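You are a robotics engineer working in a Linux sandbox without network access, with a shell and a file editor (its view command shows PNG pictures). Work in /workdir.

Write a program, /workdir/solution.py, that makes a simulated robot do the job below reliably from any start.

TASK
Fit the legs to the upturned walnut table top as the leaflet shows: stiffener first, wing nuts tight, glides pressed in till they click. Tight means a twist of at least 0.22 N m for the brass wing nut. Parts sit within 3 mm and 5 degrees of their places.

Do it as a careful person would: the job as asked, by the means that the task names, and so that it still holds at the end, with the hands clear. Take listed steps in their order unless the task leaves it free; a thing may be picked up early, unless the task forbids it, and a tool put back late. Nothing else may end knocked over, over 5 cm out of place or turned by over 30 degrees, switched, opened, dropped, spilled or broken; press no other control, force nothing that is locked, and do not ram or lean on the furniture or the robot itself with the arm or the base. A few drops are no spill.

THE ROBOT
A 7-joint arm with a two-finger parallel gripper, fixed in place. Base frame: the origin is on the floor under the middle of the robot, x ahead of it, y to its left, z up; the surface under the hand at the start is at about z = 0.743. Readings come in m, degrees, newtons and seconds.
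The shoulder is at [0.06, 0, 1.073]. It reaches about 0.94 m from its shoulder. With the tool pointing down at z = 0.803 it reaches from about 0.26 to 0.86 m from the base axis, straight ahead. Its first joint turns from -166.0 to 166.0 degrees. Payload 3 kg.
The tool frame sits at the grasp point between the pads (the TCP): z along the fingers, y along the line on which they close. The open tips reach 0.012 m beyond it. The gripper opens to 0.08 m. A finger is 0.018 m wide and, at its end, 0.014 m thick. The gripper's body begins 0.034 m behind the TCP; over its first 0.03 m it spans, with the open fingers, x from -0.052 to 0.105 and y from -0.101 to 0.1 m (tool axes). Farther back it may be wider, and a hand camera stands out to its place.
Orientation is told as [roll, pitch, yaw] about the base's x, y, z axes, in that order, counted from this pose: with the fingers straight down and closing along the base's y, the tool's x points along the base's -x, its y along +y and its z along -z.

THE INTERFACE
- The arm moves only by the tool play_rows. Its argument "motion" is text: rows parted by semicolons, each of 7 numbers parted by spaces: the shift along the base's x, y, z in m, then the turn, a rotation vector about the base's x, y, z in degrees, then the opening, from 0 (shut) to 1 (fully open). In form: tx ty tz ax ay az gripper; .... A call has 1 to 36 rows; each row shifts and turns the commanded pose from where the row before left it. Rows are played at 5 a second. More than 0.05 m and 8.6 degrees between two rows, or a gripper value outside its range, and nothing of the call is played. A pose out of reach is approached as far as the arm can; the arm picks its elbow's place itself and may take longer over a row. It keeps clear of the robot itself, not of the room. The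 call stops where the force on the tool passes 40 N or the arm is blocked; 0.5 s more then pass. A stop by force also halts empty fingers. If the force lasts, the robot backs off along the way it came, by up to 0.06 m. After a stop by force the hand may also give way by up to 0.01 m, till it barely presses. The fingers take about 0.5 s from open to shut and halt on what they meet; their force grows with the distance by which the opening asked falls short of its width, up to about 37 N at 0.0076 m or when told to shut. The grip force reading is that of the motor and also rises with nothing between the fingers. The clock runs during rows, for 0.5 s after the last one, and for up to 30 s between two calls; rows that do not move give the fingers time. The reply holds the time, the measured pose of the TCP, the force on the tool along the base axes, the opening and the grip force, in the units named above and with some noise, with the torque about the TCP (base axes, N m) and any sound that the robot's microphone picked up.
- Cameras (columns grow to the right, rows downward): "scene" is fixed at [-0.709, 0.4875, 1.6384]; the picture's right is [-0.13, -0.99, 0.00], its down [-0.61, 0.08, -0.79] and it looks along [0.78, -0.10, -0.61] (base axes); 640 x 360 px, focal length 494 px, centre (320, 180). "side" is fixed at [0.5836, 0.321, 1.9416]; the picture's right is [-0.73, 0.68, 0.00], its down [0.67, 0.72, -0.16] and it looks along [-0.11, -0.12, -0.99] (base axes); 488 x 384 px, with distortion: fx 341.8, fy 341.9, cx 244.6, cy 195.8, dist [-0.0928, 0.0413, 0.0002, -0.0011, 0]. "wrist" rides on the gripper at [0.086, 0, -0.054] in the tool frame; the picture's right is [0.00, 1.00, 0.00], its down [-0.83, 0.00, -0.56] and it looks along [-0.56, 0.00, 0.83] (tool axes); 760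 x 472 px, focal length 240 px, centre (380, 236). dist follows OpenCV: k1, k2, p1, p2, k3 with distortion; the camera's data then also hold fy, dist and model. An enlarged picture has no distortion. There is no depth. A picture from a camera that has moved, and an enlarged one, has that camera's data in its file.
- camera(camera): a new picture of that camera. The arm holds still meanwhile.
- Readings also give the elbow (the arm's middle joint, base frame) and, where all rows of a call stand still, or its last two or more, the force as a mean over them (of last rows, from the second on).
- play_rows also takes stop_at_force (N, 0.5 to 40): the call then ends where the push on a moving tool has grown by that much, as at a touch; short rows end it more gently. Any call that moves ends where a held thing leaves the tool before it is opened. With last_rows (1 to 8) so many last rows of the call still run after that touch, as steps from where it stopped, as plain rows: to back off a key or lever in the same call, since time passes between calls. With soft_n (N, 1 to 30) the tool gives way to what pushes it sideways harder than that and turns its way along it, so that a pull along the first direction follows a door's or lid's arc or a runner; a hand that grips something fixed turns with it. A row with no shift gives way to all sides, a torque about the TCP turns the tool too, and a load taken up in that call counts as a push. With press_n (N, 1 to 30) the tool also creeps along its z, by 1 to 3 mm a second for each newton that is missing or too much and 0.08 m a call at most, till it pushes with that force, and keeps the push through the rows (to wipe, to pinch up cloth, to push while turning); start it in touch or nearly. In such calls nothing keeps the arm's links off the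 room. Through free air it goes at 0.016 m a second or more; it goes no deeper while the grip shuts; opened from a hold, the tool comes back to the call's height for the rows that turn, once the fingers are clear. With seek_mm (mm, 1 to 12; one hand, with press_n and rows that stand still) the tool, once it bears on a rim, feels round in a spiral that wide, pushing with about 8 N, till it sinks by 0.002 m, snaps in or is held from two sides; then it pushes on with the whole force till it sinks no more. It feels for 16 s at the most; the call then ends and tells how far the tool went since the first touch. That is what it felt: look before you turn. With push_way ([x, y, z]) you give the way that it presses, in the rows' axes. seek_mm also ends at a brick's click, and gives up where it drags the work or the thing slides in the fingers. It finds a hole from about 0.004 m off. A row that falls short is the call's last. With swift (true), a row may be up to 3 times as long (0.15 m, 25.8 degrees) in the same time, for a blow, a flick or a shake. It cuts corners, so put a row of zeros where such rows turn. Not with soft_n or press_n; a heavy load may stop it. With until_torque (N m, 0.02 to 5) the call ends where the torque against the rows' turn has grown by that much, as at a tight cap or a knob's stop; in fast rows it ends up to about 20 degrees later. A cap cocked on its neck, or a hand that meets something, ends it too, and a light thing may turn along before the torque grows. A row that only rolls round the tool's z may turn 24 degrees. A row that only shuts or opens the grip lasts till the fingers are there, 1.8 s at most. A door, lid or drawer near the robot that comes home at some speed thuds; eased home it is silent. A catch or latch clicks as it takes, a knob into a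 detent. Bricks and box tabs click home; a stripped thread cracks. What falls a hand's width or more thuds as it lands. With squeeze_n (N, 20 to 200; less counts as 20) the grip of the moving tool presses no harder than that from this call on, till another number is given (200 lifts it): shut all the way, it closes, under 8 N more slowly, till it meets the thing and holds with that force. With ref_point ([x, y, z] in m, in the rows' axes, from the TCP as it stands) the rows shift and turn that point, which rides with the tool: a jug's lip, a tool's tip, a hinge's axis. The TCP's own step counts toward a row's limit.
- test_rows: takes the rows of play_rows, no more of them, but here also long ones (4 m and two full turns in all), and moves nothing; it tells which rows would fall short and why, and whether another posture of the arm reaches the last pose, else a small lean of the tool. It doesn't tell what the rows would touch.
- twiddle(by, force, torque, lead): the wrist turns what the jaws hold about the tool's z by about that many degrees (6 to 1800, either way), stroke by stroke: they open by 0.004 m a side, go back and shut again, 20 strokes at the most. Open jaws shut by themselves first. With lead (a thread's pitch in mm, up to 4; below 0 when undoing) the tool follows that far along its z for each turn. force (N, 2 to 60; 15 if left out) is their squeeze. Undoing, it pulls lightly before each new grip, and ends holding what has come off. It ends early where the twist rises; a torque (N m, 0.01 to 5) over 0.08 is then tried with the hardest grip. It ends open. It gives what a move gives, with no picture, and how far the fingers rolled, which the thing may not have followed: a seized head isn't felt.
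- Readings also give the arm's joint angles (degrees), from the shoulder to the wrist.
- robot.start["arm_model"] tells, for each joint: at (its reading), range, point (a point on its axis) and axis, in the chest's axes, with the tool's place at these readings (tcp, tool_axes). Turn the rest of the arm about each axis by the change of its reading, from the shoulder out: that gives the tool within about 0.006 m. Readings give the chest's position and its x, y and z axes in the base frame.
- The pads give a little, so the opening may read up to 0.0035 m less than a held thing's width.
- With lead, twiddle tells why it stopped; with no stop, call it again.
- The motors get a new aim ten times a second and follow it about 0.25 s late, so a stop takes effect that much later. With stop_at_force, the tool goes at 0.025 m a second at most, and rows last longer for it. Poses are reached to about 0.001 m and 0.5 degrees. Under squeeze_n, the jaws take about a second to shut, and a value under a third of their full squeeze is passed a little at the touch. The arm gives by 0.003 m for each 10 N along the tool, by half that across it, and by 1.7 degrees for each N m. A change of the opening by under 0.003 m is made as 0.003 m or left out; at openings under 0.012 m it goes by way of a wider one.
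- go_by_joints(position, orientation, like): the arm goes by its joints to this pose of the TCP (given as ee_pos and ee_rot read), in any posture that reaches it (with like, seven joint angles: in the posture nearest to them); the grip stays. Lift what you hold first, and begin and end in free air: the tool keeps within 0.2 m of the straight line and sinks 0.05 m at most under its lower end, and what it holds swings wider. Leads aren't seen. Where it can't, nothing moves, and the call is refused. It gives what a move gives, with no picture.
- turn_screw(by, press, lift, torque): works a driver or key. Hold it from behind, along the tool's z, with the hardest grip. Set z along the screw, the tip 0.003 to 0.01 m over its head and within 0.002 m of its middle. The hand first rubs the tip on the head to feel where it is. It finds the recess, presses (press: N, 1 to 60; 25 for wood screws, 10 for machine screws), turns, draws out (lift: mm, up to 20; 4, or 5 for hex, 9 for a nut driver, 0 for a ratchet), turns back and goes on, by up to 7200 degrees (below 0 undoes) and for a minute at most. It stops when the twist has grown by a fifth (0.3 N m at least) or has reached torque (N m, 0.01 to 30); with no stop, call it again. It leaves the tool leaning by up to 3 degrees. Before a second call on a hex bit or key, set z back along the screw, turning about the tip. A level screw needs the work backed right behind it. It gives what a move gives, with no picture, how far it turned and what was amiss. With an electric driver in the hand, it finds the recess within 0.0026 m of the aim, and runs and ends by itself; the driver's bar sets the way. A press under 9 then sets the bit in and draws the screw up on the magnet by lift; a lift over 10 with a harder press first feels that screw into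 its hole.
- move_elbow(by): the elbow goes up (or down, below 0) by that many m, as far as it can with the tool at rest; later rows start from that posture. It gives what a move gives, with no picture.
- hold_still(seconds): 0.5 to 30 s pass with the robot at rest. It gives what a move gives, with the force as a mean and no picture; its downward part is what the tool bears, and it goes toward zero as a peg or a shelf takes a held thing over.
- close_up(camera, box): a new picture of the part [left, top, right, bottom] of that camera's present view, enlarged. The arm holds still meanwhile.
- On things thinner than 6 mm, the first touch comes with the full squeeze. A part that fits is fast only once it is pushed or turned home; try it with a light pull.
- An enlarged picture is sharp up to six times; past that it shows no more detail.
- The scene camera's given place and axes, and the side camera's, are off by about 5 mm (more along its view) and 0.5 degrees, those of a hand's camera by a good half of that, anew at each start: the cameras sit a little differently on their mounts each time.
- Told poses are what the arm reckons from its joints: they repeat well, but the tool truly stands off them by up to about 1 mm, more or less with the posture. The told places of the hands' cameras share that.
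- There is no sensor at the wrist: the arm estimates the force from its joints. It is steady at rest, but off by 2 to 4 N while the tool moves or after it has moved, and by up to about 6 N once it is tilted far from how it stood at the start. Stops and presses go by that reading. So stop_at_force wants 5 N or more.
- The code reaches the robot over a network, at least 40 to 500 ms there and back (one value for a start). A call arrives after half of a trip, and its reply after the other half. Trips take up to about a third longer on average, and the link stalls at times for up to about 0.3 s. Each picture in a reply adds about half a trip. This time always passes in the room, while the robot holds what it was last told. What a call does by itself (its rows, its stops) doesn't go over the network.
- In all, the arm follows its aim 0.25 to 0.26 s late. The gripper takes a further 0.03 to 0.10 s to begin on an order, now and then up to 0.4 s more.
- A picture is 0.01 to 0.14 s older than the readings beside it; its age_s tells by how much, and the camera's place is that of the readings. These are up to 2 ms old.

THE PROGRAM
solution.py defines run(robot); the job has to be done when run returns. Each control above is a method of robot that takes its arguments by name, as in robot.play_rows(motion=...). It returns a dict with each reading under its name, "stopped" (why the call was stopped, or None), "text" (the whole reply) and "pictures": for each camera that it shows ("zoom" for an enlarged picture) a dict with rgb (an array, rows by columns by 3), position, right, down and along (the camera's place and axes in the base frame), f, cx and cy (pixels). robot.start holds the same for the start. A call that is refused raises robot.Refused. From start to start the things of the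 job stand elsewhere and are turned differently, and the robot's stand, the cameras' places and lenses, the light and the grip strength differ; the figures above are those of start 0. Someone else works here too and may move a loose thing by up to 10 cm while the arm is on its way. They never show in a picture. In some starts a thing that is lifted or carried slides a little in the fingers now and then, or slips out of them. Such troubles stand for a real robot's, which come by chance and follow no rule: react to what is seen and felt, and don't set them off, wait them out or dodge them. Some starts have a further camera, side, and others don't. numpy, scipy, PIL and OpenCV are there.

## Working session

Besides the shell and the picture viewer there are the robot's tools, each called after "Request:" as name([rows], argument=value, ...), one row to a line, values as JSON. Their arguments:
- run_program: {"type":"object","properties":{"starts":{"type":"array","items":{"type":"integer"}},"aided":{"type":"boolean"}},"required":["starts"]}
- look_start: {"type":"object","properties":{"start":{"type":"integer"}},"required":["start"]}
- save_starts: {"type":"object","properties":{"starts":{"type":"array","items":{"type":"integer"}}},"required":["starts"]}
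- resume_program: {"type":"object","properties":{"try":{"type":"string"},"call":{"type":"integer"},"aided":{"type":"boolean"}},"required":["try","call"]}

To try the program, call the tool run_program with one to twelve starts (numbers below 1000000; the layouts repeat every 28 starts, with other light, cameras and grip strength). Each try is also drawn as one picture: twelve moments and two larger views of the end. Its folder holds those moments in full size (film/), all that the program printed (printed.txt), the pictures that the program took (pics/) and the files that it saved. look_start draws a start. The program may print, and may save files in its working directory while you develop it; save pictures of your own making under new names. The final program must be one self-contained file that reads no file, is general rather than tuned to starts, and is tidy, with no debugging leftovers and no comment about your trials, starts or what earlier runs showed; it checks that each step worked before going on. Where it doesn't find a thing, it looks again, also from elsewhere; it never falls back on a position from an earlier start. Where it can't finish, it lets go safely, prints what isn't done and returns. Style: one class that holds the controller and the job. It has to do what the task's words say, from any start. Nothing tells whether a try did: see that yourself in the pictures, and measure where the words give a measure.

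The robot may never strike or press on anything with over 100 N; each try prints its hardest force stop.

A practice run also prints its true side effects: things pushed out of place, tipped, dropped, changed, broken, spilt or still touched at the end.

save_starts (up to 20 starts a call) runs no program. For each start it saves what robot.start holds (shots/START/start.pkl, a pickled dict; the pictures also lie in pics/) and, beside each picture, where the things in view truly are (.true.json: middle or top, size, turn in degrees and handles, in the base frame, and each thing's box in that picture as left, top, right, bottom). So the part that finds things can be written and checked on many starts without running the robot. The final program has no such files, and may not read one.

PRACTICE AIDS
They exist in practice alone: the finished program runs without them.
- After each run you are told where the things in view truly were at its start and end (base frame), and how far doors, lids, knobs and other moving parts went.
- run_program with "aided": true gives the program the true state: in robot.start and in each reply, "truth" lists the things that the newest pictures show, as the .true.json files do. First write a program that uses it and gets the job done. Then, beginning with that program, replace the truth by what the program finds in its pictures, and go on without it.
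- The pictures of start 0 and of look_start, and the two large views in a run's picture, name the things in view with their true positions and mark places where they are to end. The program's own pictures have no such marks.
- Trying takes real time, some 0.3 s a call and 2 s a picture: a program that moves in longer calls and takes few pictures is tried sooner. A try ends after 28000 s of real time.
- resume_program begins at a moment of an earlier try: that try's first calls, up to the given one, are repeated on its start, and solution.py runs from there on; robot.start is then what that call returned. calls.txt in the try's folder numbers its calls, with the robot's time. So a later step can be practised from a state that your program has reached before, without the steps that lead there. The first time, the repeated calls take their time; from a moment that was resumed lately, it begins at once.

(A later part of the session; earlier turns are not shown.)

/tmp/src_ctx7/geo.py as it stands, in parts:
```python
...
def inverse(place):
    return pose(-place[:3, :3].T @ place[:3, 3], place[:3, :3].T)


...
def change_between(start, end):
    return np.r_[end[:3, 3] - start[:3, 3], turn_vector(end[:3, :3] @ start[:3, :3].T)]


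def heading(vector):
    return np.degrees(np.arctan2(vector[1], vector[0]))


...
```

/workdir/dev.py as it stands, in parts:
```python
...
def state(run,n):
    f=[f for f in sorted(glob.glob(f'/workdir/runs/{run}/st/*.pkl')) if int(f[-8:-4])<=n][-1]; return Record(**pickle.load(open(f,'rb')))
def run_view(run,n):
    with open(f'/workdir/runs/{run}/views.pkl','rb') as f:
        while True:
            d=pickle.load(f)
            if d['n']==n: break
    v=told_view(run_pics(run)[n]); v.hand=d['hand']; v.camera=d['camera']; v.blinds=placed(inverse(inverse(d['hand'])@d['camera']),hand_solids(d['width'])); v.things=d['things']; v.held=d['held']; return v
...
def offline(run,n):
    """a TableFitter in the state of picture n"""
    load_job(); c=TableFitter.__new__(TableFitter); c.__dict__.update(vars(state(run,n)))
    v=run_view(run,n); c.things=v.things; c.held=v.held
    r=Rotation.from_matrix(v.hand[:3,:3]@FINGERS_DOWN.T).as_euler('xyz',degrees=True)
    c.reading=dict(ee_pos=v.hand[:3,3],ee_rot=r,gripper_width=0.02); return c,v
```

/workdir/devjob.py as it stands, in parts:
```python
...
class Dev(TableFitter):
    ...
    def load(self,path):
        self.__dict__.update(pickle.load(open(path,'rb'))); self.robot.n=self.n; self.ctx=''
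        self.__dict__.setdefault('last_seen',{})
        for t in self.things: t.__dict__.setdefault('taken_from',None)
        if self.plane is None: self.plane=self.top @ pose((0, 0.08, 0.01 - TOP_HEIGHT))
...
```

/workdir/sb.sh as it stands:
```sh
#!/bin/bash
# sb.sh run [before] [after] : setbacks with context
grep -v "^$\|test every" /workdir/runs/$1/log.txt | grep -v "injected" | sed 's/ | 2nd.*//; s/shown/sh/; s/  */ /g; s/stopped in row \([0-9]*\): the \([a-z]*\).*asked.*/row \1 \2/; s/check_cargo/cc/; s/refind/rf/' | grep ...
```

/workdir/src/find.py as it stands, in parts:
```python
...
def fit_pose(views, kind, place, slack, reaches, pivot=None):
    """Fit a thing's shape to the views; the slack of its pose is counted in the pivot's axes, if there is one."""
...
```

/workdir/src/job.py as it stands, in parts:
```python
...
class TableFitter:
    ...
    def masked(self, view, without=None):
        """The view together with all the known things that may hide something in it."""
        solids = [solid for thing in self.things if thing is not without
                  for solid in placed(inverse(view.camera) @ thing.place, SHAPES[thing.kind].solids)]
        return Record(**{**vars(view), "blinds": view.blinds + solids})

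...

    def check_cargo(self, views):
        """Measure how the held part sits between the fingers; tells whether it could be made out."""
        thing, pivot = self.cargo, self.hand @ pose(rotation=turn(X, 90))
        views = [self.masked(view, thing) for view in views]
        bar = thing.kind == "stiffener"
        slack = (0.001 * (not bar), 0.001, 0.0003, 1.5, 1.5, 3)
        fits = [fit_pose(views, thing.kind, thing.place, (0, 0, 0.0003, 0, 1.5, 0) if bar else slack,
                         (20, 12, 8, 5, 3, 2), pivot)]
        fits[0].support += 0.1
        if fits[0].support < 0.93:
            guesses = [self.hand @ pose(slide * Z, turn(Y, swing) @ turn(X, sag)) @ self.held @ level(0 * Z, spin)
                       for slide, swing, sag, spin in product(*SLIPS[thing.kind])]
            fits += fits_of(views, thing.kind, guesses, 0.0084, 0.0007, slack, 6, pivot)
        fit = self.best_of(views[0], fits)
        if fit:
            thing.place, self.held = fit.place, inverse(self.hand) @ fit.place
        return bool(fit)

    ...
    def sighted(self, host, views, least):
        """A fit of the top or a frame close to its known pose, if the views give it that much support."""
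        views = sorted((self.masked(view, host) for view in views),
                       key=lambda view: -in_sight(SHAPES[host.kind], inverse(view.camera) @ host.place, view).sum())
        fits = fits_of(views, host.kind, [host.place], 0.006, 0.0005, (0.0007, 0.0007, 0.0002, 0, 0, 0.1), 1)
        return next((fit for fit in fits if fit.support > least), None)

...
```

```bash
cd /workdir; N=$(grep -n INJECT runs/053_start11/log.txt | head -1); echo $N; grep -v "^$" runs/053_start11/log.txt | awk '$1+0>=360 && $1+0<=640' | grep -v "test every\|>> \|check_top" | sed 's/ | 2nd.*//; s/shown/sh/; s/  */ /g; s/stopped in row \([0-9]*\): the \([a-z]*\).*/row \1 \2/; s/check_cargo/cc/; s/refind/rf/' | cut -c1-120 | head -90
```

```text
157:370 INJECT nut [144.4 -39.6 85.5] yaw 135 tilt 0.0
360 rf nut OK [462.6 35.2 -30.4] yaw 155 tilt 0.5 sup 0.91 sh 1.00 ovl 0.96
367 shut pos [790.8 179.3 754.1] F [-1.33 -0.53 0.07] Tz 0.1 w 0.0147 
370 INJECT nut [144.4 -39.6 85.5] yaw 135 tilt 0.0
370 forget nut [144.4 -39.6 85.5] yaw 135 tilt 0.0
371 SETBACK in line_up injected
375 scan nut OK [141.8 -34.8 7.8] yaw -48 tilt 16.9 sup 0.67 sh 0.44 ovl 0.92
378 MOVE nut [141.8 -34.8 7.8] yaw -48 tilt 16.9 seat lean 3 cost 5.6 w 0.016 [0. 0. 0.01]
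384 rf nut OK [145.3 -40.2 24.5] yaw 131 tilt 179.9 sup 0.77 sh 0.59 ovl 0.75
384 SETBACK in take the part can't be taken as it lies
390 MOVE nut [ 481.6 -151.7 -30.7] yaw 54 tilt 0.3 seat lean 10 cost 3.2 w 0.039 [0. 0. 0.01]
396 rf nut OK [ 481.1 -150.9 -30.4] yaw 53 tilt 0.3 sup 0.91 sh 1.00 ovl 0.96
403 shut pos [672.2 34.5 757.3] F [-0.44 -0.06 0.06] Tz 0.25 w 0.0374 
407 cc nut OK slip [ 0.57 -0.39 -0.49 0.62 0.51 0.15] sup 0.92 sh 1.00 ovl 0.97
408 host top [-0.04 -0.34 0.07 0. -0. 0.02] sup 0.98
413 STOP pos [513.1 352.6 811.3] F [-0.5 -1.5 1. ] Tz 0.08 w 0.0372 row 6 force
413 lower off [ 0.25 1.99 10.02 0.43 -0.09 -0.04] F [-0.5 -1.5 1. ]
414 STOP pos [511.5 357.3 809. ] F [-0.5 -0.44 6.9 ] Tz 0.05 w 0.037 stopped in row 2: it sank and bears again, or is he
415 cc nut NO slip [ 7.63 -0.1 -5.81 -0.52 18.77 9.13] sup 0.31 sh 0.91 ovl 0.93
415 misfit 6.9 up 15.7
419 cc nut NO slip [ 7.54 0.13 -5.31 -0.57 21.5 9.41] sup 0.37 sh 1.00 ovl 0.89
419 SETBACK in line_up the held part can't be made out
422 cc nut NO slip [-0.67 0.09 -0.07 -0.2 -0.16 -0.03] sup 0.27 sh 0.92 ovl 0.82
427 rf nut OK [ 5.3 -45.8 0.4] yaw 60 tilt 0.1 sup 0.88 sh 1.00 ovl 0.94
433 MOVE nut [ 5.3 -45.8 0.4] yaw 60 tilt 0.1 seat lean 10 cost 3.6 w 0.039 [0. 0. 0.01]
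439 rf nut OK [ 4.8 -45.7 0.4] yaw 60 tilt 0.2 sup 0.96 sh 1.00 ovl 0.97
446 shut pos [410. 445.1 788.8] F [-1.58 -0.83 -1.85] Tz 0.2 w 0.0374 
450 cc nut OK slip [-0.01 -0.49 -0.54 0.96 -0.14 -0.34] sup 0.96 sh 1.00 ovl 0.91
450 host top [-0.16 -0.16 -0.03 0. 0. -0.03] sup 0.90
455 STOP pos [514.9 349.7 813.4] F [-1.7 -1.7 2.3] Tz 0.19 w 0.0374 row 5 force
455 lower off [ 1.95 -0.15 11.93 0.03 -0.32 -0.1 ] F [-1.7 -1.7 2.3]
456 STOP pos [514.8 349.5 813.5] F [-0.23 -1. 7.16] Tz 0.06 w 0.0374 stopped in row 2: it sank and bears again, or is he
457 cc nut OK slip [ -2.93 -0.1 -0.78 0.37 -11.1 -0.5 ] sup 0.78 sh 1.00 ovl 0.83
457 misfit 3.0 up 22.6
461 cc nut OK slip [ 0.3 0. -0.14 0.08 0.49 0.28] sup 0.97 sh 1.00 ovl 0.89
461 host top [-0.21 -0.13 0.03 -0. -0. 0. ] sup 1.00
466 STOP pos [514.7 350.3 812.5] F [-1.5 -3.1 3.1] Tz 0.16 w 0.0374 row 5 force
466 lower off [ 1.48 -0.02 12.12 0.22 -0.47 -0.14] F [-1.5 -3.1 3.1]
467 STOP pos [515.4 349.6 812.2] F [ 0.47 -2.28 6.09] Tz 0.19 w 0.0374 stopped in row 2: it sank and bears again, or is 
468 cc nut OK slip [ 1.66 0.16 -1.14 -0.67 6.3 -0.17] sup 0.77 sh 1.00 ovl 0.92
468 misfit 2.9 up 21.6
472 cc nut OK slip [-0.08 -0.02 0.09 0.04 0.01 -0.01] sup 0.94 sh 1.00 ovl 0.89
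472 host top [-0.14 -0.14 -0.01 0. -0. -0.01] sup 1.00
477 STOP pos [516. 349.6 811.3] F [-2.6 -2. 3. ] Tz 0.13 w 0.0374 row 4 force
477 lower off [ 2.45 -0.3 11.91 -0. -0.12 -0.16] F [-2.6 -2. 3. ]
478 STOP pos [516.1 349.3 811.4] F [-2.14 -1.86 7.02] Tz 0.2 w 0.0374 stopped in row 2: it sank and bears again, or is h
479 cc nut OK slip [ -3.85 -0.02 -0.94 0.09 -15.58 -0.09] sup 0.81 sh 1.00 ovl 0.87
479 misfit 5.3 up 23.2
483 cc nut OK slip [ 0. 0.02 0.03 -0.04 0.25 0.13] sup 0.92 sh 1.00 ovl 0.97
484 host top [ 0.07 -0.27 0.07 0. -0. 0.1 ] sup 0.97
489 STOP pos [512.2 352.9 810.5] F [0.7 0.9 2.3] Tz 0.02 w 0.0374 row 4 force
489 lower off [-0.38 1.48 11.9 0.42 -0.24 -0.2 ] F [0.7 0.9 2.3]
490 STOP pos [511.3 352.2 810.3] F [-0.2 0.12 7.65] Tz 0.14 w 0.0374 stopped in row 2: it sank and bears again, or is he
491 cc nut OK slip [ 0.94 -0.37 -0.63 1.32 3.49 0.21] sup 0.92 sh 1.00 ovl 0.97
491 misfit 2.8 up 20.9
495 cc nut OK slip [ 0.22 -0.02 -0.11 0.21 0.38 0.38] sup 0.95 sh 1.00 ovl 0.97
496 host top [0.29 0. 0.09 0. 0. 0.06] sup 0.98
501 STOP pos [513.6 350.6 810.5] F [-0.7 0. 2.3] Tz 0.05 w 0.0374 row 4 force
501 lower off [ 0.89 0.6 12.74 0.24 -0.43 0.13] F [-0.7 0. 2.3]
502 STOP pos [513. 349.6 811. ] F [-0.77 -0.98 7.18] Tz 0.15 w 0.0374 stopped in row 2: it sank and bears again, or is h
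503 cc nut OK slip [ -3.28 -0.29 -0.88 0.99 -12.35 -0.17] sup 0.77 sh 0.92 ovl 0.95
503 misfit 2.5 up 23.4
504 SETBACK in insert the part doesn't go into its seat
507 cc nut OK slip [ 0.49 -0. -0.23 -0.06 0.93 0.03] sup 0.89 sh 0.92 ovl 0.97
514 rf nut OK [ 0.7 39.8 0.2] yaw 60 tilt 0.1 sup 0.91 sh 1.00 ovl 0.93
520 MOVE nut [ 0.7 39.8 0.2] yaw 60 tilt 0.1 seat lean 10 cost 3.5 w 0.039 [0. 0. 0.01]
526 rf nut OK [ 0.5 39.6 0.4] yaw 60 tilt 0.3 sup 0.97 sh 1.00 ovl 0.97
533 shut pos [466.8 508.1 788.8] F [-1.22 -0.18 -1.54] Tz 0.07 w 0.0374 
537 cc nut OK slip [-0. -0.08 -0.34 -0.47 -0.12 0.44] sup 0.93 sh 1.00 ovl 0.90
537 host top [-0.02 -0.02 -0.03 0. 0. -0.01] sup 0.96
542 STOP pos [515.4 350. 813.2] F [-1.6 -2.3 3. ] Tz 0.02 w 0.0374 row 5 force
542 lower off [ 1.96 0.01 11.47 0.07 -0.42 -0.1 ] F [-1.6 -2.3 3. ]
543 STOP pos [515.5 349.9 813.3] F [ 0.56 -0.83 6.91] Tz -0.02 w 0.0374 stopped in row 2: it sank and bears again, or is
544 cc nut OK slip [ -3.22 -0.16 -1. 0.47 -11.36 -0.45] sup 0.79 sh 1.00 ovl 0.85
544 misfit 3.1 up 22.5
548 cc nut OK slip [ 0.29 0.01 -0.14 -0.05 0.39 -0.17] sup 0.97 sh 1.00 ovl 0.88
548 host top [ 0.27 -0.18 -0.03 0. -0. 0.02] sup 1.00
553 STOP pos [515.9 349.8 811.8] F [-2.3 -1.4 3.1] Tz 0.16 w 0.0374 row 5 force
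553 lower off [ 2.6 -0.57 11.4 -0.08 -0.34 0.05] F [-2.3 -1.4 3.1]
554 STOP pos [515.6 349.6 812. ] F [-2.14 -0.84 7.35] Tz 0.16 w 0.0374 stopped in row 2: it sank and bears again, or is 
555 cc nut OK slip [ 2.36 0.12 -1.44 -0.47 9.12 -0.33] sup 0.74 sh 1.00 ovl 0.91
555 misfit 3.3 up 22.1
559 cc nut OK slip [-0.02 -0.02 0.07 -0.09 0.05 -0.09] sup 0.94 sh 1.00 ovl 0.89
559 host top [ 0.07 0.07 -0.04 -0. -0. -0.02] sup 1.00
564 STOP pos [516.7 349.6 811. ] F [-2. -1.4 2.6] Tz 0.13 w 0.0374 row 4 force
564 lower off [ 2.53 -0.42 11.84 0.19 -0.43 -0.27] F [-2. -1.4 2.6]
565 STOP pos [516.9 349.5 811. ] F [-1.74 -2.03 6.49] Tz 0.09 w 0.0374 stopped in row 2: it sank and bears again, or is 
566 cc nut OK slip [ -4.13 -0.08 -0.96 0.39 -16.04 0.04] sup 0.83 sh 1.00 ovl 0.86
566 misfit 5.4 up 23.3
570 cc nut OK slip [-0.16 -0.03 0.12 0.2 -0.05 0.09] sup 0.91 sh 1.00 ovl 0.98
571 host top [ 0.62 0.38 0.06 -0. -0. 0. ] sup 0.97
```

```bash
cd /workdir; for s in 9 13; do echo == $s; ./sb.sh 053_start$s 3 2 | grep -v ">> \|check_top\|^--" | awk '/glide/{f=1} f' | head -42 | cut -c1-115; done
```

```text
== 9
125 scan glide NO [-501.3 -153.8 -31.7] yaw 90 tilt 0.3 sup 0.49 sh 1.00 ovl 0.32
126 scan glide NO [-357.7 -175.8 -10. ] yaw 90 tilt 179.7 sup 0.15 sh 1.00 ovl 0.30
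127 scan glide NO [-313.8 -181.3 -29.7] yaw -4 tilt 31.5 sup 0.17 sh 0.59 ovl 0.53
127 SETBACK in take a part is no longer where it was
131 scan glide OK [-373.2 -169.3 -31.2] yaw 90 tilt 0.3 sup 0.65 sh 1.00 ovl 0.40
425 rf nut OK [411.4 -52.3 -30.4] yaw -100 tilt 0.2 sup 0.87 sh 1.00 ovl 0.96
433 shut pos [ 547.9 -382.3 754.3] F [-1.29 1.95 1.08] Tz 0.07 w 0.015 
436 INJECT nut [206.5 -18.3 85.9] yaw -47 tilt 0.5
436 forget nut [206.5 -18.3 85.9] yaw -47 tilt 0.5
437 pos [ 582. -177.2 871. ] F [-0.35 1.14 -0.08] Tz 0.1 w 0.0299 thud
589 STOP pos [ 559.4 -114.6 795.2] F [-0.7 0.7 1.2] Tz 0.04 w 0.014 row 7 torque
592 stroke lean -22 lag 25 room 51 T [0.23 0.04 0.46 0.59] w 0.0145
595 rf nut OK [144.8 -41. 7.7] yaw -116 tilt 0.8 sup 0.87 sh 0.63 ovl 0.84
595 MOVE nut [248.9 -6.5 -10.4] yaw -145 tilt 179.7 STAGE lean 20 cost 14.3 w 0.016 [0. 0. 0.01]
599 scan glide NO [-498.1 -168.1 -7. ] yaw 103 tilt 144.8 sup 0.39 sh 0.44 ovl 0.54
617 cc nut OK slip [ 0.06 0.07 -0.91 -0.15 0.58 -0.36] sup 0.96 sh 1.00 ovl 0.95
624 rf nut NO [ 12. -90.1 8.6] yaw -90 tilt 90.1 sup 0.27 sh 1.00 ovl 0.20
624 forget nut [ 0.1 -96.6 25.3] yaw 91 tilt 114.8
624 SETBACK in set_down the part hasn't stayed where it was set down
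628 scan nut OK [ 0.3 -74.5 0.5] yaw 90 tilt 0.3 sup 0.90 sh 1.00 ovl 0.83
837 STOP pos [ 726.3 -116.5 915. ] F [-1.4 1.6 5. ] Tz 0.19 w 0.0 row 21 force
840 rf glide OK [147.3 126.2 111.8] yaw 45 tilt 0.6 sup 0.77 sh 0.29 ovl 0.95
840 misfit 0.7 up 1.1
840 SETBACK no glide is to be seen
844 scan washer NO [-340.3 -66.7 -5.5] yaw 90 tilt 0.3 sup 0.14 sh 1.00 ovl 0.45
903 scan glide NO [-275.9 -173.9 -28.9] yaw 5 tilt 48.0 sup 0.15 sh 1.00 ovl 0.38
904 scan glide NO [-296.8 -174.1 -28.9] yaw 6 tilt 48.2 sup 0.15 sh 1.00 ovl 0.39
907 unwind [ 33.1 10.3 -31.8 111.9 6.4 59.2 -131.5] [ 19.2 2.1 -16.1 115.7 0.6 62.4 -0.6]
907 SETBACK no glide is to be seen
966 scan glide NO [-259.7 -173.5 -29.2] yaw 1 tilt 48.7 sup 0.26 sh 1.00 ovl 0.38
967 scan glide NO [-277.9 -174.1 -28.8] yaw 5 tilt 48.2 sup 0.16 sh 1.00 ovl 0.38
970 unwind [ 55.2 15.6 -56.1 111.2 14.6 61. -137. ] [ 11. 2.3 -7.8 115.3 0.4 62.7 -0.5]
970 SETBACK no glide is to be seen
974 scan washer NO [-369.7 -130.3 -31.1] yaw 90 tilt 0.1 sup 0.00 sh 1.00 ovl 0.62
1005 rf glide NO [-516.5 -134. -28.9] yaw 67 tilt 47.6 sup 0.13 sh 1.00 ovl 0.00
1005 forget glide [-499.2 -151.1 -30.8] yaw 90 tilt 0.1
1005 SETBACK in take a part is no longer where it was
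1009 scan glide OK [-537. -96.8 -18. ] yaw 35 tilt 89.9 sup 0.70 sh 1.00 ovl 0.62
1019 rf glide OK [-536.5 -97.9 -18.1] yaw 35 tilt 89.9 sup 0.59 sh 1.00 ovl 0.80
1028 shut pos [485.8 555.6 762. ] F [-0.57 2.27 -0.52] Tz -0.06 w 0.0248 
1031 INJECT glide [ 58.4 -119. 163.6] yaw -82 tilt 17.1
1031 forget glide [ 58.4 -119. 163.6] yaw -82 tilt 17.1
== 13
506 rf glide OK [-329. -155.4 -30.4] yaw 45 tilt 0.1 sup 0.71 sh 1.00 ovl 0.88
513 shut pos [ 25.3 462.2 764.3] F [ 1.2 -0.93 1.12] Tz 0.13 w 0.0248 
516 INJECT glide [-275.9 -147.7 140. ] yaw 45 tilt 0.1
516 forget glide [-275.9 -147.7 140. ] yaw 45 tilt 0.1
517 pos [ 68.3 430.3 934.7] F [-1.88 -1.19 0.12] Tz 0.0 w 0.0399 thud
647 STOP pos [558.1 325.5 914.3] F [-2.1 -1.9 5.8] Tz -0.03 w 0.0 row 18 force
650 rf glide OK [145.2 124.1 111.6] yaw 45 tilt 0.5 sup 0.81 sh 0.31 ovl 0.97
650 misfit 0.7 up 1.6
650 SETBACK no glide is to be seen
707 scan washer NO [-536.7 -150.2 -30.6] yaw 45 tilt 0.0 sup 0.00 sh 1.00 ovl 0.41
708 scan washer NO [-568. -124.7 -4.8] yaw 45 tilt 0.3 sup 0.18 sh 1.00 ovl 0.30
711 unwind [ 150. 18.3 -105.8 128.2 20.6 58.7 -142.7] [ 50.6 2.1 -2.8 115.7 -0.1 62.2 0.1]
711 SETBACK no glide is to be seen
715 scan glide NO [-137.4 -23.2 18.8] yaw 90 tilt 108.1 sup 0.39 sh 1.00 ovl 0.50
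769 scan washer NO [-510.1 -152.3 -30.6] yaw 45 tilt 0.0 sup 0.00 sh 1.00 ovl 0.42
770 scan washer NO [-534.7 -150.3 -30.6] yaw 45 tilt 0.0 sup 0.00 sh 1.00 ovl 0.41
773 unwind [ 149.9 18.3 -105.8 128.3 20.8 58.6 -142.7] [ 50.6 2.1 -2.8 115.7 0.1 62.3 0.1]
773 SETBACK no glide is to be seen
777 scan glide NO [-108.3 -9.1 8. ] yaw -89 tilt 71.5 sup 0.39 sh 1.00 ovl 0.56
833 scan washer NO [-510. -152.3 -30.6] yaw 45 tilt 0.0 sup 0.00 sh 1.00 ovl 0.42
834 scan washer NO [-536.6 -152.3 -30.6] yaw 45 tilt 0.0 sup 0.00 sh 1.00 ovl 0.41
837 unwind [ 150.1 18.3 -106. 128.1 20.2 58.8 -142.7] [ 49.7 2.1 -2. 115.6 0.2 62.3 -0.1]
837 SETBACK no glide is to be seen
841 scan glide NO [-137.5 -39.3 18.6] yaw 90 tilt 108.0 sup 0.45 sh 0.88 ovl 0.53
896 scan washer NO [-538.7 -152.3 -30.6] yaw 45 tilt 0.0 sup 0.00 sh 1.00 ovl 0.41
897 scan washer NO [-620.1 -143.9 -30.4] yaw 45 tilt 0.1 sup 0.18 sh 1.00 ovl 0.29
900 unwind [ 149.5 19.4 -105.7 128.3 22. 58.9 -144.1] [ 52.5 2.1 -4.7 115.7 -0.1 62.2 0.2]
900 SETBACK no glide is to be seen
904 scan glide NO [-131.2 -46.3 5.6] yaw 105 tilt 17.8 sup 0.44 sh 0.73 ovl 0.77
961 scan washer NO [-510.1 -152.3 -30.6] yaw 45 tilt 0.0 sup 0.00 sh 1.00 ovl 0.41
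962 scan washer NO [-619.9 -145. -30.4] yaw 45 tilt 0.1 sup 0.21 sh 1.00 ovl 0.29
965 unwind [ 149.8 18.4 -105.8 128.2 20.8 58.7 -143.2] [ 52.4 2.1 -4.7 115.6 0.2 62.5 -0.2]
965 SETBACK no glide is to be seen
969 scan glide NO [-136. -22.2 23. ] yaw 90 tilt 108.2 sup 0.39 sh 1.00 ovl 0.52
1025 scan washer NO [-508. -150.2 -30.6] yaw 45 tilt 0.0 sup 0.00 sh 1.00 ovl 0.41
1026 scan washer NO [-618.4 -141.3 -30.7] yaw 45 tilt 0.3 sup 0.17 sh 1.00 ovl 0.28
1029 unwind [ 149.8 18.5 -105.9 128.2 21. 58.8 -142.8] [ 56.8 2.1 -9.1 115.7 0.3 62.2 -0.4]
1029 SETBACK no glide is to be seen
1033 scan glide NO [-135.7 -22.7 22.9] yaw 91 tilt 108.1 sup 0.39 sh 1.00 ovl 0.51
1088 scan washer NO [-512.2 -150.3 -30.6] yaw 45 tilt 0.0 sup 0.00 sh 1.00 ovl 0.42
1089 scan washer NO [-536.7 -152.3 -30.6] yaw 45 tilt 0.0 sup 0.00 sh 1.00 ovl 0.41
1092 unwind [ 149.6 18.1 -105.6 128.1 20.3 58.8 -142.3] [ 64.6 2.1 -17.1 115.8 0.9 62.1 -0.7]
```

```bash
cd /workdir; cat src/find.py; cat src/vis.py
```

```text
# ---------------------------------------------------------------- finding things in pictures

SEARCHED = (0.72, 0.36)


def silhouette(view, solids):
    """The pixels that these solids, given in the camera's axes, take up."""
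    mask = np.zeros(view.image.shape[:2], np.uint8)
    for solid in solids:
        ahead = solid.corners[:, 2] > 0.02
        front, back = solid.corners[ahead][:, None], solid.corners[~ahead]
        cuts = front + (back - front) * (front[..., 2:] - 0.02) / (front[..., 2:] - back[:, 2:])
        if ahead.any():
            spots = pixels_of(view, np.vstack([front[:, 0], cuts.reshape(-1, 3)]))
            cv2.fillConvexPoly(mask, cv2.convexHull(spots.round().astype(np.int32)), 1)
    return mask


def uncovered(view, solids):
    """The pixels that these solids leave free; those on which parts may lie don't count."""
    return cv2.dilate(silhouette(view, [solid for solid in solids if not solid.bears]), np.ones((5, 5), np.uint8)) ^ 1


def floor_plan(view, plane, half, cell):
    """What a view shows of a plane (given as a pose), as seen from straight above, and where it shows it."""
    x, y = np.meshgrid(*(np.arange(-reach, reach + cell / 2, cell) for reach in half))
    in_camera = apply(inverse(view.camera) @ plane, np.stack([x, y, 0 * x], axis=-1))
    spots = pixels_of(view, in_camera)
    shown = (in_camera[..., 2] > 0.02) & np.all((spots > 0) & (spots < view.image.shape[1::-1]), axis=-1)
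    return colours_at(view.image, spots), shown & (colours_at(uncovered(view, view.blinds), spots) == 1)


def contrasts(values, shown, inner, outer, cell, yaws):
    """By how much a rectangle stands out from the band round it, for each of its yaws and each cell."""
    cells = int(np.hypot(*outer) / cell) + 1
    offsets = np.stack(np.meshgrid(*[np.arange(-cells, cells + 1) * cell] * 2), axis=-1)
    layers = np.dstack([values * shown, shown]).astype(np.float32)
    scores = []
    for yaw in yaws:
        local = np.abs(offsets @ turn(Z, yaw)[:2, :2])
        inside = np.all(local <= inner, axis=-1)
        sums = [cv2.filter2D(layers, -1, (mask / mask.sum()).astype(np.float32), borderType=cv2.BORDER_CONSTANT)
                for mask in (inside, np.all(local <= outer, axis=-1) & ~inside)]
        within, around = (total[..., 0] / np.maximum(total[..., 1], 0.02) for total in sums)
        scores.append((within - around) * np.sqrt(np.clip(np.minimum(sums[0][..., 1], sums[1][..., 1]), 0, 1)))
    return np.array(scores)


def peaks_of(scores, plane, half, cell, yaws, count, apart):
    """The highest scores, no two of them close together, each with its pose on the plane."""
    best, peaks = scores.max(axis=0), []
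    for _ in range(count):
        row, column = np.unravel_index(best.argmax(), best.shape)
        place = level((column * cell - half[0], row * cell - half[1], 0), yaws[scores[:, row, column].argmax()])
        peaks.append((best[row, column], plane @ place))
        cv2.circle(best, (int(column), int(row)), int(apart / cell), -1.0, -1)
    return peaks


def top_guesses(views):
    """Likely poses of the walnut top, a rectangle that is redder than its surroundings."""
    plane, half, cell, yaws = pose((0.2, 0, BENCH + TOP_HEIGHT)), (0.9, 0.9), 0.008, np.arange(0, 180, 3)
    scores = 0
    for view in views:
        colours, shown = floor_plan(view, plane, half, cell)
        red = np.log(colours[..., 0] + 12) - np.log(colours[..., 1] + 12)
        red = np.clip(red - np.median(red[shown]), -0.05, 0.25)
        scores = scores + contrasts(red, shown, (0.2, 0.145), (0.24, 0.185), cell, yaws)
    return [place for _, place in peaks_of(scores, plane, half, cell, yaws, 3, 0.25)]


def colour_clue(kind, colours, walnut):
    """How well each colour suits that kind of thing, from 0 to 1, judged against the walnut's colour."""
    logs = np.log(colours + 12) - np.log(walnut + 12)
    blue, bright = logs[..., 2] - logs[..., 0], logs[..., 1]
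    if kind == "nut":
        return np.clip((-0.1 - blue) / 0.2, 0, 1)
    if kind in ("top", "holder", "bench"):
        return np.clip((0.18 - abs(blue - 0.03)) / 0.06, 0, 1)
    lit = {"frame": 0.1 - bright, "stiffener": bright + 0.6, "glide": bright + 0.1}.get(kind, bright + 0.35)
    return np.clip((blue - 0.14) / 0.12, 0, 1) * np.clip(lit / 0.2, 0, 1)


def bench_outline(view, plane, walnut):
    """Corners of the part of the wooden bench that the view shows, in the plane's axes."""
    colours, shown = floor_plan(view, plane, SEARCHED, 0.004)
    wood = cv2.morphologyEx(np.uint8(shown & (colour_clue("bench", colours, walnut) > 0.9)), cv2.MORPH_OPEN,
                            np.ones((5, 5), np.uint8))
    return cv2.convexHull(cv2.findNonZero(wood))[:, 0] * 0.004 - SEARCHED if wood.any() else np.zeros((0, 2))


def blobs_of(kind, view, plane, outline, walnut, last_seen):
    """Poses on the plane, within the outline, where something has the colour and size of that kind of part;
    the clearest first, and those near the point where such a part was last seen, if there is one."""
    cell, yaws, inner, outer, apart = 0.002, [0], (0.009, 0.009), (0.024, 0.024), 0.025
    if kind in ("stiffener", "frame"):
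        cell, yaws, apart = 0.004, np.arange(0, 180, 3), 0.08
        inner, outer = ((0.148, 0.006), (0.17, 0.022)) if kind == "stiffener" else ((0.022, 0.135), (0.04, 0.155))
    colours, shown = floor_plan(view, plane, SEARCHED, cell)
    bench = cv2.fillConvexPoly(np.zeros(shown.shape, np.uint8), np.int32((outline + SEARCHED) / cell), 1)
    bench = cv2.erode(bench, np.ones((int(0.02 / cell),) * 2, np.uint8))
    scores = contrasts(colour_clue(kind, colours, walnut) * bench, shown, inner, outer, cell, yaws)
    peaks = [(score - (0 if last_seen is None else 2 * np.linalg.norm(place[:2, 3] - last_seen[:2])), place)
             for score, place in peaks_of(scores, plane, SEARCHED, cell, yaws, 12, apart) if score > 0.2]
    return [place for _, place in sorted(peaks, key=lambda peak: -peak[0])]


def buried(view, thing):
    """Whether much of a thing would lie inside the things that the view knows of, or most of a small one behind them."""
    points = apply(inverse(view.camera) @ thing.place, SHAPES[thing.kind].edges[:, 0])
    depths = [(points @ solid.planes[:, :3].T + solid.planes[:, 3]).max(axis=1) for solid in view.blinds]
    return (np.mean(np.min(depths, axis=0) < -0.001) > 0.2
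            or thing.kind in SMALL and hidden(points, np.zeros(3), view.blinds, 0.001).mean() > 0.7)


def colour_match(view, kind, place, walnut):
    """The share of a thing that the view shows, and how well that coincides with a patch of its colour."""
    in_camera = inverse(view.camera) @ place
    points, inside = apply(in_camera, SHAPES[kind].edges[:, 0]), silhouette(view, placed(in_camera, SHAPES[kind].solids))
    free = uncovered(view, [solid for solid in view.blinds if hidden(points, np.zeros(3), [solid], 0.001).any()])
    band = 2 * int(0.005 * view.f / np.linalg.norm(in_camera[:3, 3])) + 3
    around = cv2.dilate(inside, np.ones((band, band), np.uint8)) & uncovered(view, view.blinds)
    judged = (inside & free | around) == 1
    clue, inside = colour_clue(kind, view.image[judged], walnut), inside[judged]
    shown = cv2.remap(free, pixels_of(view, points).astype(np.float32)[None], None, cv2.INTER_NEAREST).mean()
    return Record(shown=shown, overlap=float((clue * inside).sum() / (np.maximum(clue, inside).sum() + 1)))


def edge_layers(view, spread):
    """How clear the picture's edges are in each of 12 directions, each edge widened by so many pixels."""
    slopes = np.stack([cv2.Sobel(view.image, -1, *order) / 4 for order in ((1, 0), (0, 1))], axis=-1)
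    strength = np.linalg.norm(slopes, axis=-1)
    steepest = np.take_along_axis(slopes, strength.argmax(axis=-1)[..., None, None], axis=2)[:, :, 0]
    clear = np.clip((np.linalg.norm(strength, axis=-1) / (view.image.mean(axis=-1) + 40) - 0.03) / 0.12, 0, 1)
    facing = np.degrees(np.arctan2(steepest[..., 1], steepest[..., 0]))
    kernel = np.ones((2 * spread + 1,) * 2, np.uint8)
    return np.array([cv2.dilate(clear * (np.abs(wrap(facing - 15 * index, 180)) < 15), kernel) for index in range(12)])


def search_edges(view, model, places, reach, step, ways):
    """Slide the shape two ways from each of these poses; gives where each lies best on the edges, best first."""
    offsets = np.array(list(product(np.arange(-reach, reach + step / 2, step), repeat=2))) @ ways
    distance = np.linalg.norm(places[0][:3, 3] - view.camera[:3, 3])
    layers = edge_layers(view, int(np.ceil(0.5 * step * view.f / distance)))
    found = []
    for place in places:
        in_camera = inverse(view.camera) @ place
        seen = in_sight(model, in_camera, view)
        if seen.sum() < 12:
            continue
        normals = drawn(model, in_camera, view)[1][seen]
        points = apply(in_camera, samples_of(model, inverse(in_camera)[:3, 3])[seen, 0])
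        spots = pixels_of(view, points + (offsets @ view.camera[:3, :3])[:, None]).round().astype(int)
        columns, rows = np.clip(spots, 0, np.array(view.image.shape[1::-1]) - 1).T
        facing = (np.degrees(np.arctan2(normals[:, 1], normals[:, 0])) / 15).round().astype(int) % 12
        scores = layers[facing[:, None], rows, columns].sum(axis=0) / (seen.sum() + 6)
        scores -= 0.02 * np.linalg.norm(offsets, axis=1) / reach
        found.append((scores.max(), shifted(place, offsets[scores.argmax()])))
    return [place for _, place in sorted(found, key=lambda entry: -entry[0])]


def fit_pose(views, kind, place, slack, reaches, pivot=None):
    """Fit a thing's shape to the views; the slack of its pose is counted in the pivot's axes, if there is one."""
    pivot = pose(place[:3, 3]) if pivot is None else pivot

    def moved(change):
        return pivot @ nudged(np.eye(4), change) @ inverse(pivot) @ place

    def staged(change, view):
        return SHAPES[kind], inverse(view.camera) @ moved(change)

    change, support = fit_edges(views, staged, slack, reaches)
    return Record(kind=kind, place=moved(change), support=support)


def fits_of(views, kind, guesses, reach, step, slack, count, pivot=None):
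    """Fit a thing from the most promising guesses, each slid along those of the first two axes that have slack."""
    pixels = 2 * step * views[0].f / np.linalg.norm(guesses[0][:3, 3] - views[0].camera[:3, 3])
    ways = (np.eye(4) if pivot is None else pivot)[:3, :2] * np.sign(slack[:2])
    return [fit_pose(views, kind, start, slack, np.geomspace(max(pixels, 5), 2, 5).round(), pivot)
            for start in search_edges(views[0], SHAPES[kind], guesses, reach, step, ways.T)[:count]]
# ---------------------------------------------------------------- fitting shapes to pictures
# A view has an image, a lens (f, cx, cy), the camera's pose and the solids of the hand.

def view_of(picture):
    axes = Rotation.from_matrix(np.transpose([picture[name] for name in ("right", "down", "along")]))
    return Record(rgb=picture["rgb"], image=cv2.GaussianBlur(picture["rgb"].astype(np.float32), (0, 0), 0.8),
                  f=picture["f"], centre=np.array([picture["cx"], picture["cy"]]) - 0.5,
                  camera=pose(picture["position"], axes.as_matrix()), blinds=[])


def pixels_of(view, in_camera):
    depth = np.maximum(in_camera[..., 2:], 1e-3)
    return in_camera[..., :2] / depth * view.f + view.centre


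def drawn(model, in_camera, view):
    """Where a shape's edge samples fall in the picture, and the unit normals of the edges there."""
    samples = samples_of(model, inverse(in_camera)[:3, 3])
    spots = pixels_of(view, apply(in_camera, samples[:, 0]))
    along = unit(pixels_of(view, apply(in_camera, samples[:, 0] + 1e-4 * samples[:, 1])) - spots)
    return spots, along[:, ::-1] * (1, -1)


def in_sight(model, in_camera, view):
    eye = inverse(in_camera)[:3, 3]
    samples = samples_of(model, eye)
    rays = unit(eye - samples[:, 0])
    points = apply(in_camera, samples[:, 0])
    spots = pixels_of(view, points)
    seen = (np.einsum("nfk,nk->nf", samples[:, 2:], rays).max(axis=1) > 0.03) & (points[:, 2] > 0.02)
    seen &= np.all((spots > 4) & (spots < np.array(view.image.shape[1::-1]) - 5), axis=1)
    seen[seen] = ~hidden(samples[seen, 0], eye, model.solids)
    seen[seen] = ~hidden(points[seen], np.zeros(3), view.blinds)
    return seen


def colours_at(image, spots):
    grid = spots.astype(np.float32)
    return cv2.remap(image, grid[..., 0], grid[..., 1], cv2.INTER_LINEAR, borderMode=cv2.BORDER_REPLICATE)


def edges_near(view, spots, normals, reach):
    """For each sample, the signed distance in pixels to the likeliest edge, and that edge's clearness."""
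    steps = np.arange(-reach - 2, reach + 2.1, 0.5)
    across = spots[:, None] + steps[:, None] * normals[:, None]
    along = (normals[:, ::-1] * (1, -1))[:, None]
    profile = np.mean([colours_at(view.image, across + offset * along) for offset in (-2, 0, 2)], axis=0)
    slope = np.linalg.norm(profile[:, 4:] - profile[:, :-4], axis=2)
    clear = slope / (profile[:, 2:-2].mean(axis=2) + 40)
    steps = steps[2:-2]
    peak = np.zeros(slope.shape, bool)
    peak[:, 1:-1] = (slope[:, 1:-1] >= slope[:, :-2]) & (slope[:, 1:-1] > slope[:, 2:])
    merit = peak * clear / (clear + 0.12) * np.exp(-0.7 * (steps / reach) ** 2)
    rows, best = np.arange(len(spots)), np.clip(merit.argmax(axis=1), 1, len(steps) - 2)
    before, middle, after = (slope[rows, best + offset] for offset in (-1, 0, 1))
    fine = np.clip(0.25 * (before - after) / np.minimum(before - 2 * middle + after, -1e-6), -0.25, 0.25)
    return steps[best] + fine, np.clip((clear[rows, best] - 0.03) / 0.09, 0, 1) * peak[rows, best]


def fit_edges(views, staged, slack, reaches=(8, 5, 3, 2, 2)):
    """Find the changes (about as large as slack) with which staged(changes, view), a shape and its pose
    in the camera, lies on the pictures' edges. Also tells what share of the samples found an edge."""
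    slack = np.array(slack, float)
    free = np.flatnonzero(slack)
    changes, support = np.zeros(len(slack)), 0.0
    for reach in reaches:
        slopes, gaps, trust = [], [], []
        for view in views:
            model, place = staged(changes, view)
            seen = in_sight(model, place, view)
            if not seen.any():
                continue
            spots, normals = (values[seen] for values in drawn(model, place, view))
            gap, clear = edges_near(view, spots, normals, reach)
            tried = [drawn(*staged(changes + 0.01 * slack * (np.arange(len(slack)) == index), view), view)[0]
                     for index in free]
            slopes.append(100 * np.einsum("pnk,nk->np", np.array(tried)[:, seen] - spots, normals))
            gaps.append(gap)
            trust.append(clear)
        if not gaps:
            return changes, 0.0
        slopes, gaps, trust = map(np.concatenate, (slopes, gaps, trust))
        step = np.zeros(len(free))
        for width in np.geomspace(reach, max(0.6, reach / 5), 6):
            weight = trust / (1 + ((gaps - slopes @ step) / width) ** 2) ** 2 / (4 * width ** 2)
            step = np.linalg.solve(slopes.T * weight @ slopes + np.eye(len(free)),
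                                   slopes.T * weight @ gaps - changes[free] / slack[free])
        changes[free] += step * slack[free]
        support = float(np.mean(trust * (np.abs(gaps - slopes @ step) < 1.5)))
    return changes, support
```

```bash
cd /workdir; for f in runs/0[2-5]*/log.txt; do grep -A3 ">> insert frame\|>> insert stiff" $f | grep "check_cargo" | sed 's/ | 2nd.*//; s/  */ /g; s/check_cargo//; s/sup.*//' | awk -v r=$(echo $f | cut -d/ -f2) '{s=$0; gsub(/[][]/," ",s); n=split(s,a," "); m=0; for(i=n-2;i<=n;i++){v=a[i]<0?-a[i]:a[i]; if(v>m)m=v}; z=a[n-3]<0?-a[n-3]:a[n-3]; if(m>2||z>4) print r,$0}'; done | head -40; python - <<'E'
import pickle
L=pickle.load(open('/workdir/layouts.pkl','rb')); print(type(L), list(L)[:30] if isinstance(L,dict) else len(L))
E
sed -n 1,40p /tmp/plansim.py; cat dev.py | head -60
```

```text
026_start6 206  stiffener OK slip [ 0.68 0.29 -1.78 -0.34 2.12 -0.16] 
035_start0 74  stiffener OK slip [ 6.6 0.04 5.55 -0.23 10.43 0.24] 
035_start0 78  stiffener OK slip [ 1.84 -0.14 1.21 0.17 2.65 0.01] 
035_start5 146  frame OK slip [ 0.51 -10.48 9.69 5.27 -0.06 -0.02] 
035_start5 179  frame OK slip [ 0.77 -9.89 9.04 4.99 -0.34 -0.07] 
050_start1 104  frame OK slip [-28.84 7.74 24.2 -3.63 -10.52 -0.39] 
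050_start1 109  frame OK slip [ 0.95 6.13 5.88 -2.35 -1.73 0.06] 
051_start5 144  frame OK slip [ 0.94 -11.9 10.57 5.9 -0.47 -0.04] 
051_start5 179  frame OK slip [ -0.15 -10.17 9.53 5.15 -0.15 0.34] 
053_start10 125  stiffener NO slip [ 5.66 -0.23 4.93 0.37 17.81 0.15] 
053_start10 177  stiffener OK slip [ -4.22 -0.1 -5.59 0.07 -12.47 0.03] 
053_start10 308  stiffener OK slip [-1.07 0.05 1.03 -0.07 -3.16 -0.02] 
053_start10 409  stiffener OK slip [-0.96 0.1 0.02 -0.26 -2.74 0.02] 
053_start10 450  stiffener OK slip [-2.33 0.08 4.04 -0.06 -6.15 0.07] 
053_start10 454  stiffener OK slip [-3.52 0.02 6.82 -0.1 -7.69 -0.08] 
053_start10 458  stiffener OK slip [ -6.71 -0. 1.44 -0.02 -11.49 -0.14] 
053_start10 568  stiffener OK slip [-1.09 0.06 -0.5 -0.03 -3.07 -0.2 ] 
053_start6 268  frame OK slip [21.71 -1.01 16.51 0.63 9.16 -0.5 ] 
053_start6 273  frame OK slip [ 5.07 12.98 9.56 -5.1 0.49 1.56] 
053_start6 278  frame OK slip [ 5.05 13.33 11.51 -5.24 1.92 0.62] 
053_start8 115  frame OK slip [ 1.38 11.5 10.29 -5.63 0.23 -0.08] 
053_start8 149  frame OK slip [ 0.27 -9.69 9.06 4.8 0.01 -0.11] 
<class 'dict'> [0, 1, 2, 3, 4, 5, 6, 7, 8, 9, 10, 11, 12, 13]
exec(open('/workdir/dev.py').read())
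import sys,copy
L=pickle.load(open('/workdir/layouts.pkl','rb'))
def sim(th,verbose=True):
    top=th[0].place; bench=top[2,3]-TOP_HEIGHT
    wall=np.array([(x,y,0.6) for x in (-0.655,0.655) for y in np.arange(-0.2,0.5,0.002)])
    def chart(*wo): return chart_of([apply(t.place,SKINS[t.kind]) for t in th if not any(t is w for w in wo)]+[apply(top,wall)],bench,[])
    seats=seats_in_order(); out=[]; near=hand_at((0.4,0,1),0)
    for seat in seats:
        sp=(seat.host.part.place if seat.host else top)@seat.place
        for k in range(5):
            t0=time.time()
            loose=sorted([t for t in th if t.kind==seat.kind and not any(s.part is t for s in seats)],key=lambda t:np.linalg.norm(t.place[:3,3]-sp[:3,3]))
            ch=chart(); g=None
            for t in loose:
                g=best_grip(t,ch,chart(t),drops_into(t.kind,sp),near,0.003)
                if g: break
            if g:
                t.place=sp; seat.part=t; out.append('%s%.0f/%.1f%s'%(seat.kind[0],angle_between(g.hand[:3,2],-Z),g.cost,'w'*(g.pinch.width>0.03))+('(%.0fs)'%(time.time()-t0) if time.time()-t0>3 else '')); break
            for t in loose:
                o=chart(t); dr=drops_onto(t,top,o); g=best_grip(t,ch,o,dr,near,0.003)
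                if g: break
            if g:
                held=inverse(g.hand)@t.place; d=best_drop(o,held,g.pinch.width,dr(held)); out.append('STAGE-%s%.0f/%.1f->tilt%.0f'%(t.kind[0],angle_between(g.hand[:3,2],-Z),g.cost,tilt_of(d.place))+('(%.0fs)'%(time.time()-t0) if time.time()-t0>3 else '')); t.place=d.place
                if tilt_of(t.place)>92 and tilt_of(t.place)<110: t.place=resting(t.kind,turn(unit(np.cross(t.place[:3,2],Z)),tilt_of(t.place)-90)@t.place[:3,:3],middle_of(t),top[2,3])
            else:
                out.append('FAIL-%s%s'%(seat.kind,[(inverse(top)@t.place)[:2,3].round(2).tolist() for t in loose])); t=loose[0]; t.place=sp; seat.part=t; break
    return ' '.join(out)
if __name__=='__main__':
    for s in map(int,sys.argv[1:]):
        t=time.time(); print(s,sim(L[s]),'%.0fs'%(time.time()-t),flush=True)
import pickle,time,os,glob,json
for _f in ('head','geo','parts','vis','plan','find'):
    if os.path.exists(f'/workdir/src/{_f}.py'): exec(open(f'/workdir/src/{_f}.py').read())
np.set_printoptions(precision=3,suppress=True,linewidth=160)
def mkview(p):
    return Record(image=cv2.GaussianBlur(p['rgb'].astype(np.float32),(0,0),0.8),rgb=p['rgb'],f=p['f'],centre=np.array([p['cx'],p['cy']])-0.5,
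      middle=np.array(p['rgb'].shape[1::-1])/2-0.5,free=np.ones(p['rgb'].shape[:2],np.float32),camera=pose(p['position'],Rotation.from_matrix(np.array([p['right'],p['down'],p['along']]).T).as_matrix()),told=pose(p['position'],Rotation.from_matrix(np.array([p['right'],p['down'],p['along']]).T).as_matrix()),blinds=[])
def overlay(view,model,place,im=None,col=(0,255,0)):
    if im is None: im=np.ascontiguousarray((255*(view.rgb/255.)**0.7).astype(np.uint8))
    s,n=drawn(model,place,view); v=in_sight(model,place,view)
    for p,q in zip(s[v],n[v]):
        t=q[::-1]*(1,-1)*2
        cv2.line(im,tuple(((p-t)*16).astype(int)),tuple(((p+t)*16).astype(int)),col,1,cv2.LINE_AA,4)
    return im
def sheet(ims,cols,w=None,out='/tmp/a.png'):
    if w: ims=[cv2.resize(i,(w,int(i.shape[0]*w/i.shape[1])),interpolation=cv2.INTER_AREA) for i in ims]
    ims=list(ims)
    while len(ims)%cols: ims.append(ims[0]*0)
    cv2.imwrite(out,np.vstack([np.hstack(ims[k:k+cols]) for k in range(0,len(ims),cols)])[...,::-1])
def load_data(s):
    d=pickle.load(open(sorted(glob.glob(f'/workdir/runs/*_start{s}/data.pkl'))[-1],'rb'))
    for v in d['views']+[d['first']]: v.image=cv2.GaussianBlur(v.rgb.astype(np.float32),(0,0),0.8)
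    return d
def run_pics(run):
    """call number -> png path"""
    calls=[l.split() for l in open(f'/workdir/runs/{run}/calls.txt')]
    ns=[int(c[0]) for c in calls if c[-1] in('camera','close_up')]
    files=sorted((f for f in glob.glob(f'/workdir/runs/{run}/pics/*.png') if not os.path.basename(f).startswith('000')),key=lambda f:int(os.path.basename(f).split('_')[0]))
    return dict(zip(ns[-len(files):],files))
def told_view(path):
    p=json.load(open(path[:-4]+'.json')); p['rgb']=cv2.imread(path)[...,::-1].copy(); return view_of(p)
def state(run,n):
    f=[f for f in sorted(glob.glob(f'/workdir/runs/{run}/st/*.pkl')) if int(f[-8:-4])<=n][-1]; return Record(**pickle.load(open(f,'rb')))
def run_view(run,n):
    with open(f'/workdir/runs/{run}/views.pkl','rb') as f:
        while True:
            d=pickle.load(f)
            if d['n']==n: break
    v=told_view(run_pics(run)[n]); v.hand=d['hand']; v.camera=d['camera']; v.blinds=placed(inverse(inverse(d['hand'])@d['camera']),hand_solids(d['width'])); v.things=d['things']; v.held=d['held']; return v
def load_job():
    exec(open('/workdir/src/job.py').read(),globals())
def offline(run,n):
    """a TableFitter in the state of picture n"""
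    load_job(); c=TableFitter.__new__(TableFitter); c.__dict__.update(vars(state(run,n)))
    v=run_view(run,n); c.things=v.things; c.held=v.held
    r=Rotation.from_matrix(v.hand[:3,:3]@FINGERS_DOWN.T).as_euler('xyz',degrees=True)
    c.reading=dict(ee_pos=v.hand[:3,3],ee_rot=r,gripper_width=0.02); return c,v
```

```bash
cd /workdir; cp -r src /tmp/src_ctx8; cat /tmp/ed.py; cat > /tmp/t1.py <<'E'
exec(open('/workdir/dev.py').read())
MM=np.array([1e3,1e3,1e3,1,1,1])
run='053_start6'
true=state(run,70).things[0].place
for n in (122,134,145,175,186,198,209,223):
    c,v=offline(run,n); c.cargo=[t for t in c.things if t.kind=='frame' and t.place[2,3]>0.79][0]
    views=[run_view(run,k) for k in (n-2,n-1,n)]
    host=c.things[0]; host.place=true
    views=[c.masked(w,host) for w in views]
    f=fit_pose(views,'top',true,(0.0007,0.0007,0.0002,0,0,0.1),(12,8,5,3,2))
    g=c.sighted(host,[run_view(run,k) for k in (n-2,n-1,n)],0.3)
    print(n,(change_between(np.eye(4),inverse(true)@f.place)*MM)[[0,1,5]],'%.2f'%f.support,(change_between(np.eye(4),inverse(true)@g.place)*MM)[[0,1,5]],'%.2f'%g.support)
E
python /tmp/t1.py
```

```text
J='/workdir/src/job.py'; P='/workdir/src/plan.py'; F='/workdir/src/find.py'; D='/workdir/devjob.py'; R='/workdir/src/parts.py'; V='/workdir/src/vis.py'; G='/workdir/src/geo.py'
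def sub(path, old, new):
    s=open(path).read()
    assert s.count(old)==1, (s.count(old), path, old[:70])
    open(path,'w').write(s.replace(old,new))
def between(path, a, b, new):
    s=open(path).read(); i=s.index(a); j=s.index(b,i); open(path,'w').write(s[:i]+new+s[j:])
122 [-0.047 -0.187  0.011] 0.90 [-0.063 -0.351  0.008] 0.89
134 [-0.012 -0.326 -0.042] 0.83 [-0.011 -0.33  -0.042] 0.83
145 [-0.041  0.012  0.009] 0.75 [-0.665 -0.402  0.08 ] 0.89
175 [-0.695  0.082 -0.024] 0.88 [-0.722  0.133 -0.032] 0.94
186 [-1.097  0.492  0.006] 0.87 [-1.16   0.494  0.004] 0.88
198 [-0.67  -0.078 -0.033] 0.94 [-0.737 -0.077 -0.036] 0.94
209 [-0.882 -0.001 -0.026] 0.94 [-0.961 -0.009 -0.023] 0.94
223 [-0.708  0.204 -0.03 ] 0.92 [-0.741  0.163 -0.02 ] 0.92
```

```bash
cd /workdir; cat > /tmp/t1.py <<'E'
exec(open('/workdir/dev.py').read())
MM=np.array([1e3,1e3,1e3,1,1,1])
run='053_start6'
true=state(run,70).things[0].place; print(true[:3,3],heading(true[:3,0]))
for n in (74,108,122,134,145,175,186,198,209,223,249):
    v=run_view(run,n); print(n,(change_between(np.eye(4),inverse(true)@v.things[0].place)*MM)[[0,1,5]])
E
python /tmp/t1.py; grep -i "TOP shifted\|calib" runs/053_start6/log.txt | head; ls runs/053_start6; grep -i -m3 "top" runs/053_start6/*.json | cut -c1-300
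```

```text
[0.439 0.41  0.77 ] -45.045566247458034
74 [0. 0. 0.]
108 [ 1.423 -0.216  0.   ]
122 [ 1.423 -0.216  0.   ]
134 [ 1.423 -0.216  0.   ]
145 [ 1.423 -0.216  0.   ]
175 [ 1.423 -0.216  0.   ]
186 [ 1.423 -0.216  0.   ]
198 [ 3.429  0.77  -0.   ]
209 [ 3.429  0.77  -0.   ]
223 [ 3.429  0.77  -0.   ]
249 [ 3.429  0.77  -0.   ]
calib [ 0.1   0.04  1.28  0.02  0.05 -0.02] True [438.58 410.03 770.5 ]
74 TOP shifted [ 0.85 -1.16  0.    0.    0.    0.  ]
186 TOP shifted [ 2.12 -0.72  0.    0.    0.    0.  ]
calls.txt
dbg
film
film.png
joints.pkl
log.txt
pics
printed.txt
solution.py
st
views.pklgrep: runs/053_start6/*.json: No such file or directory
```

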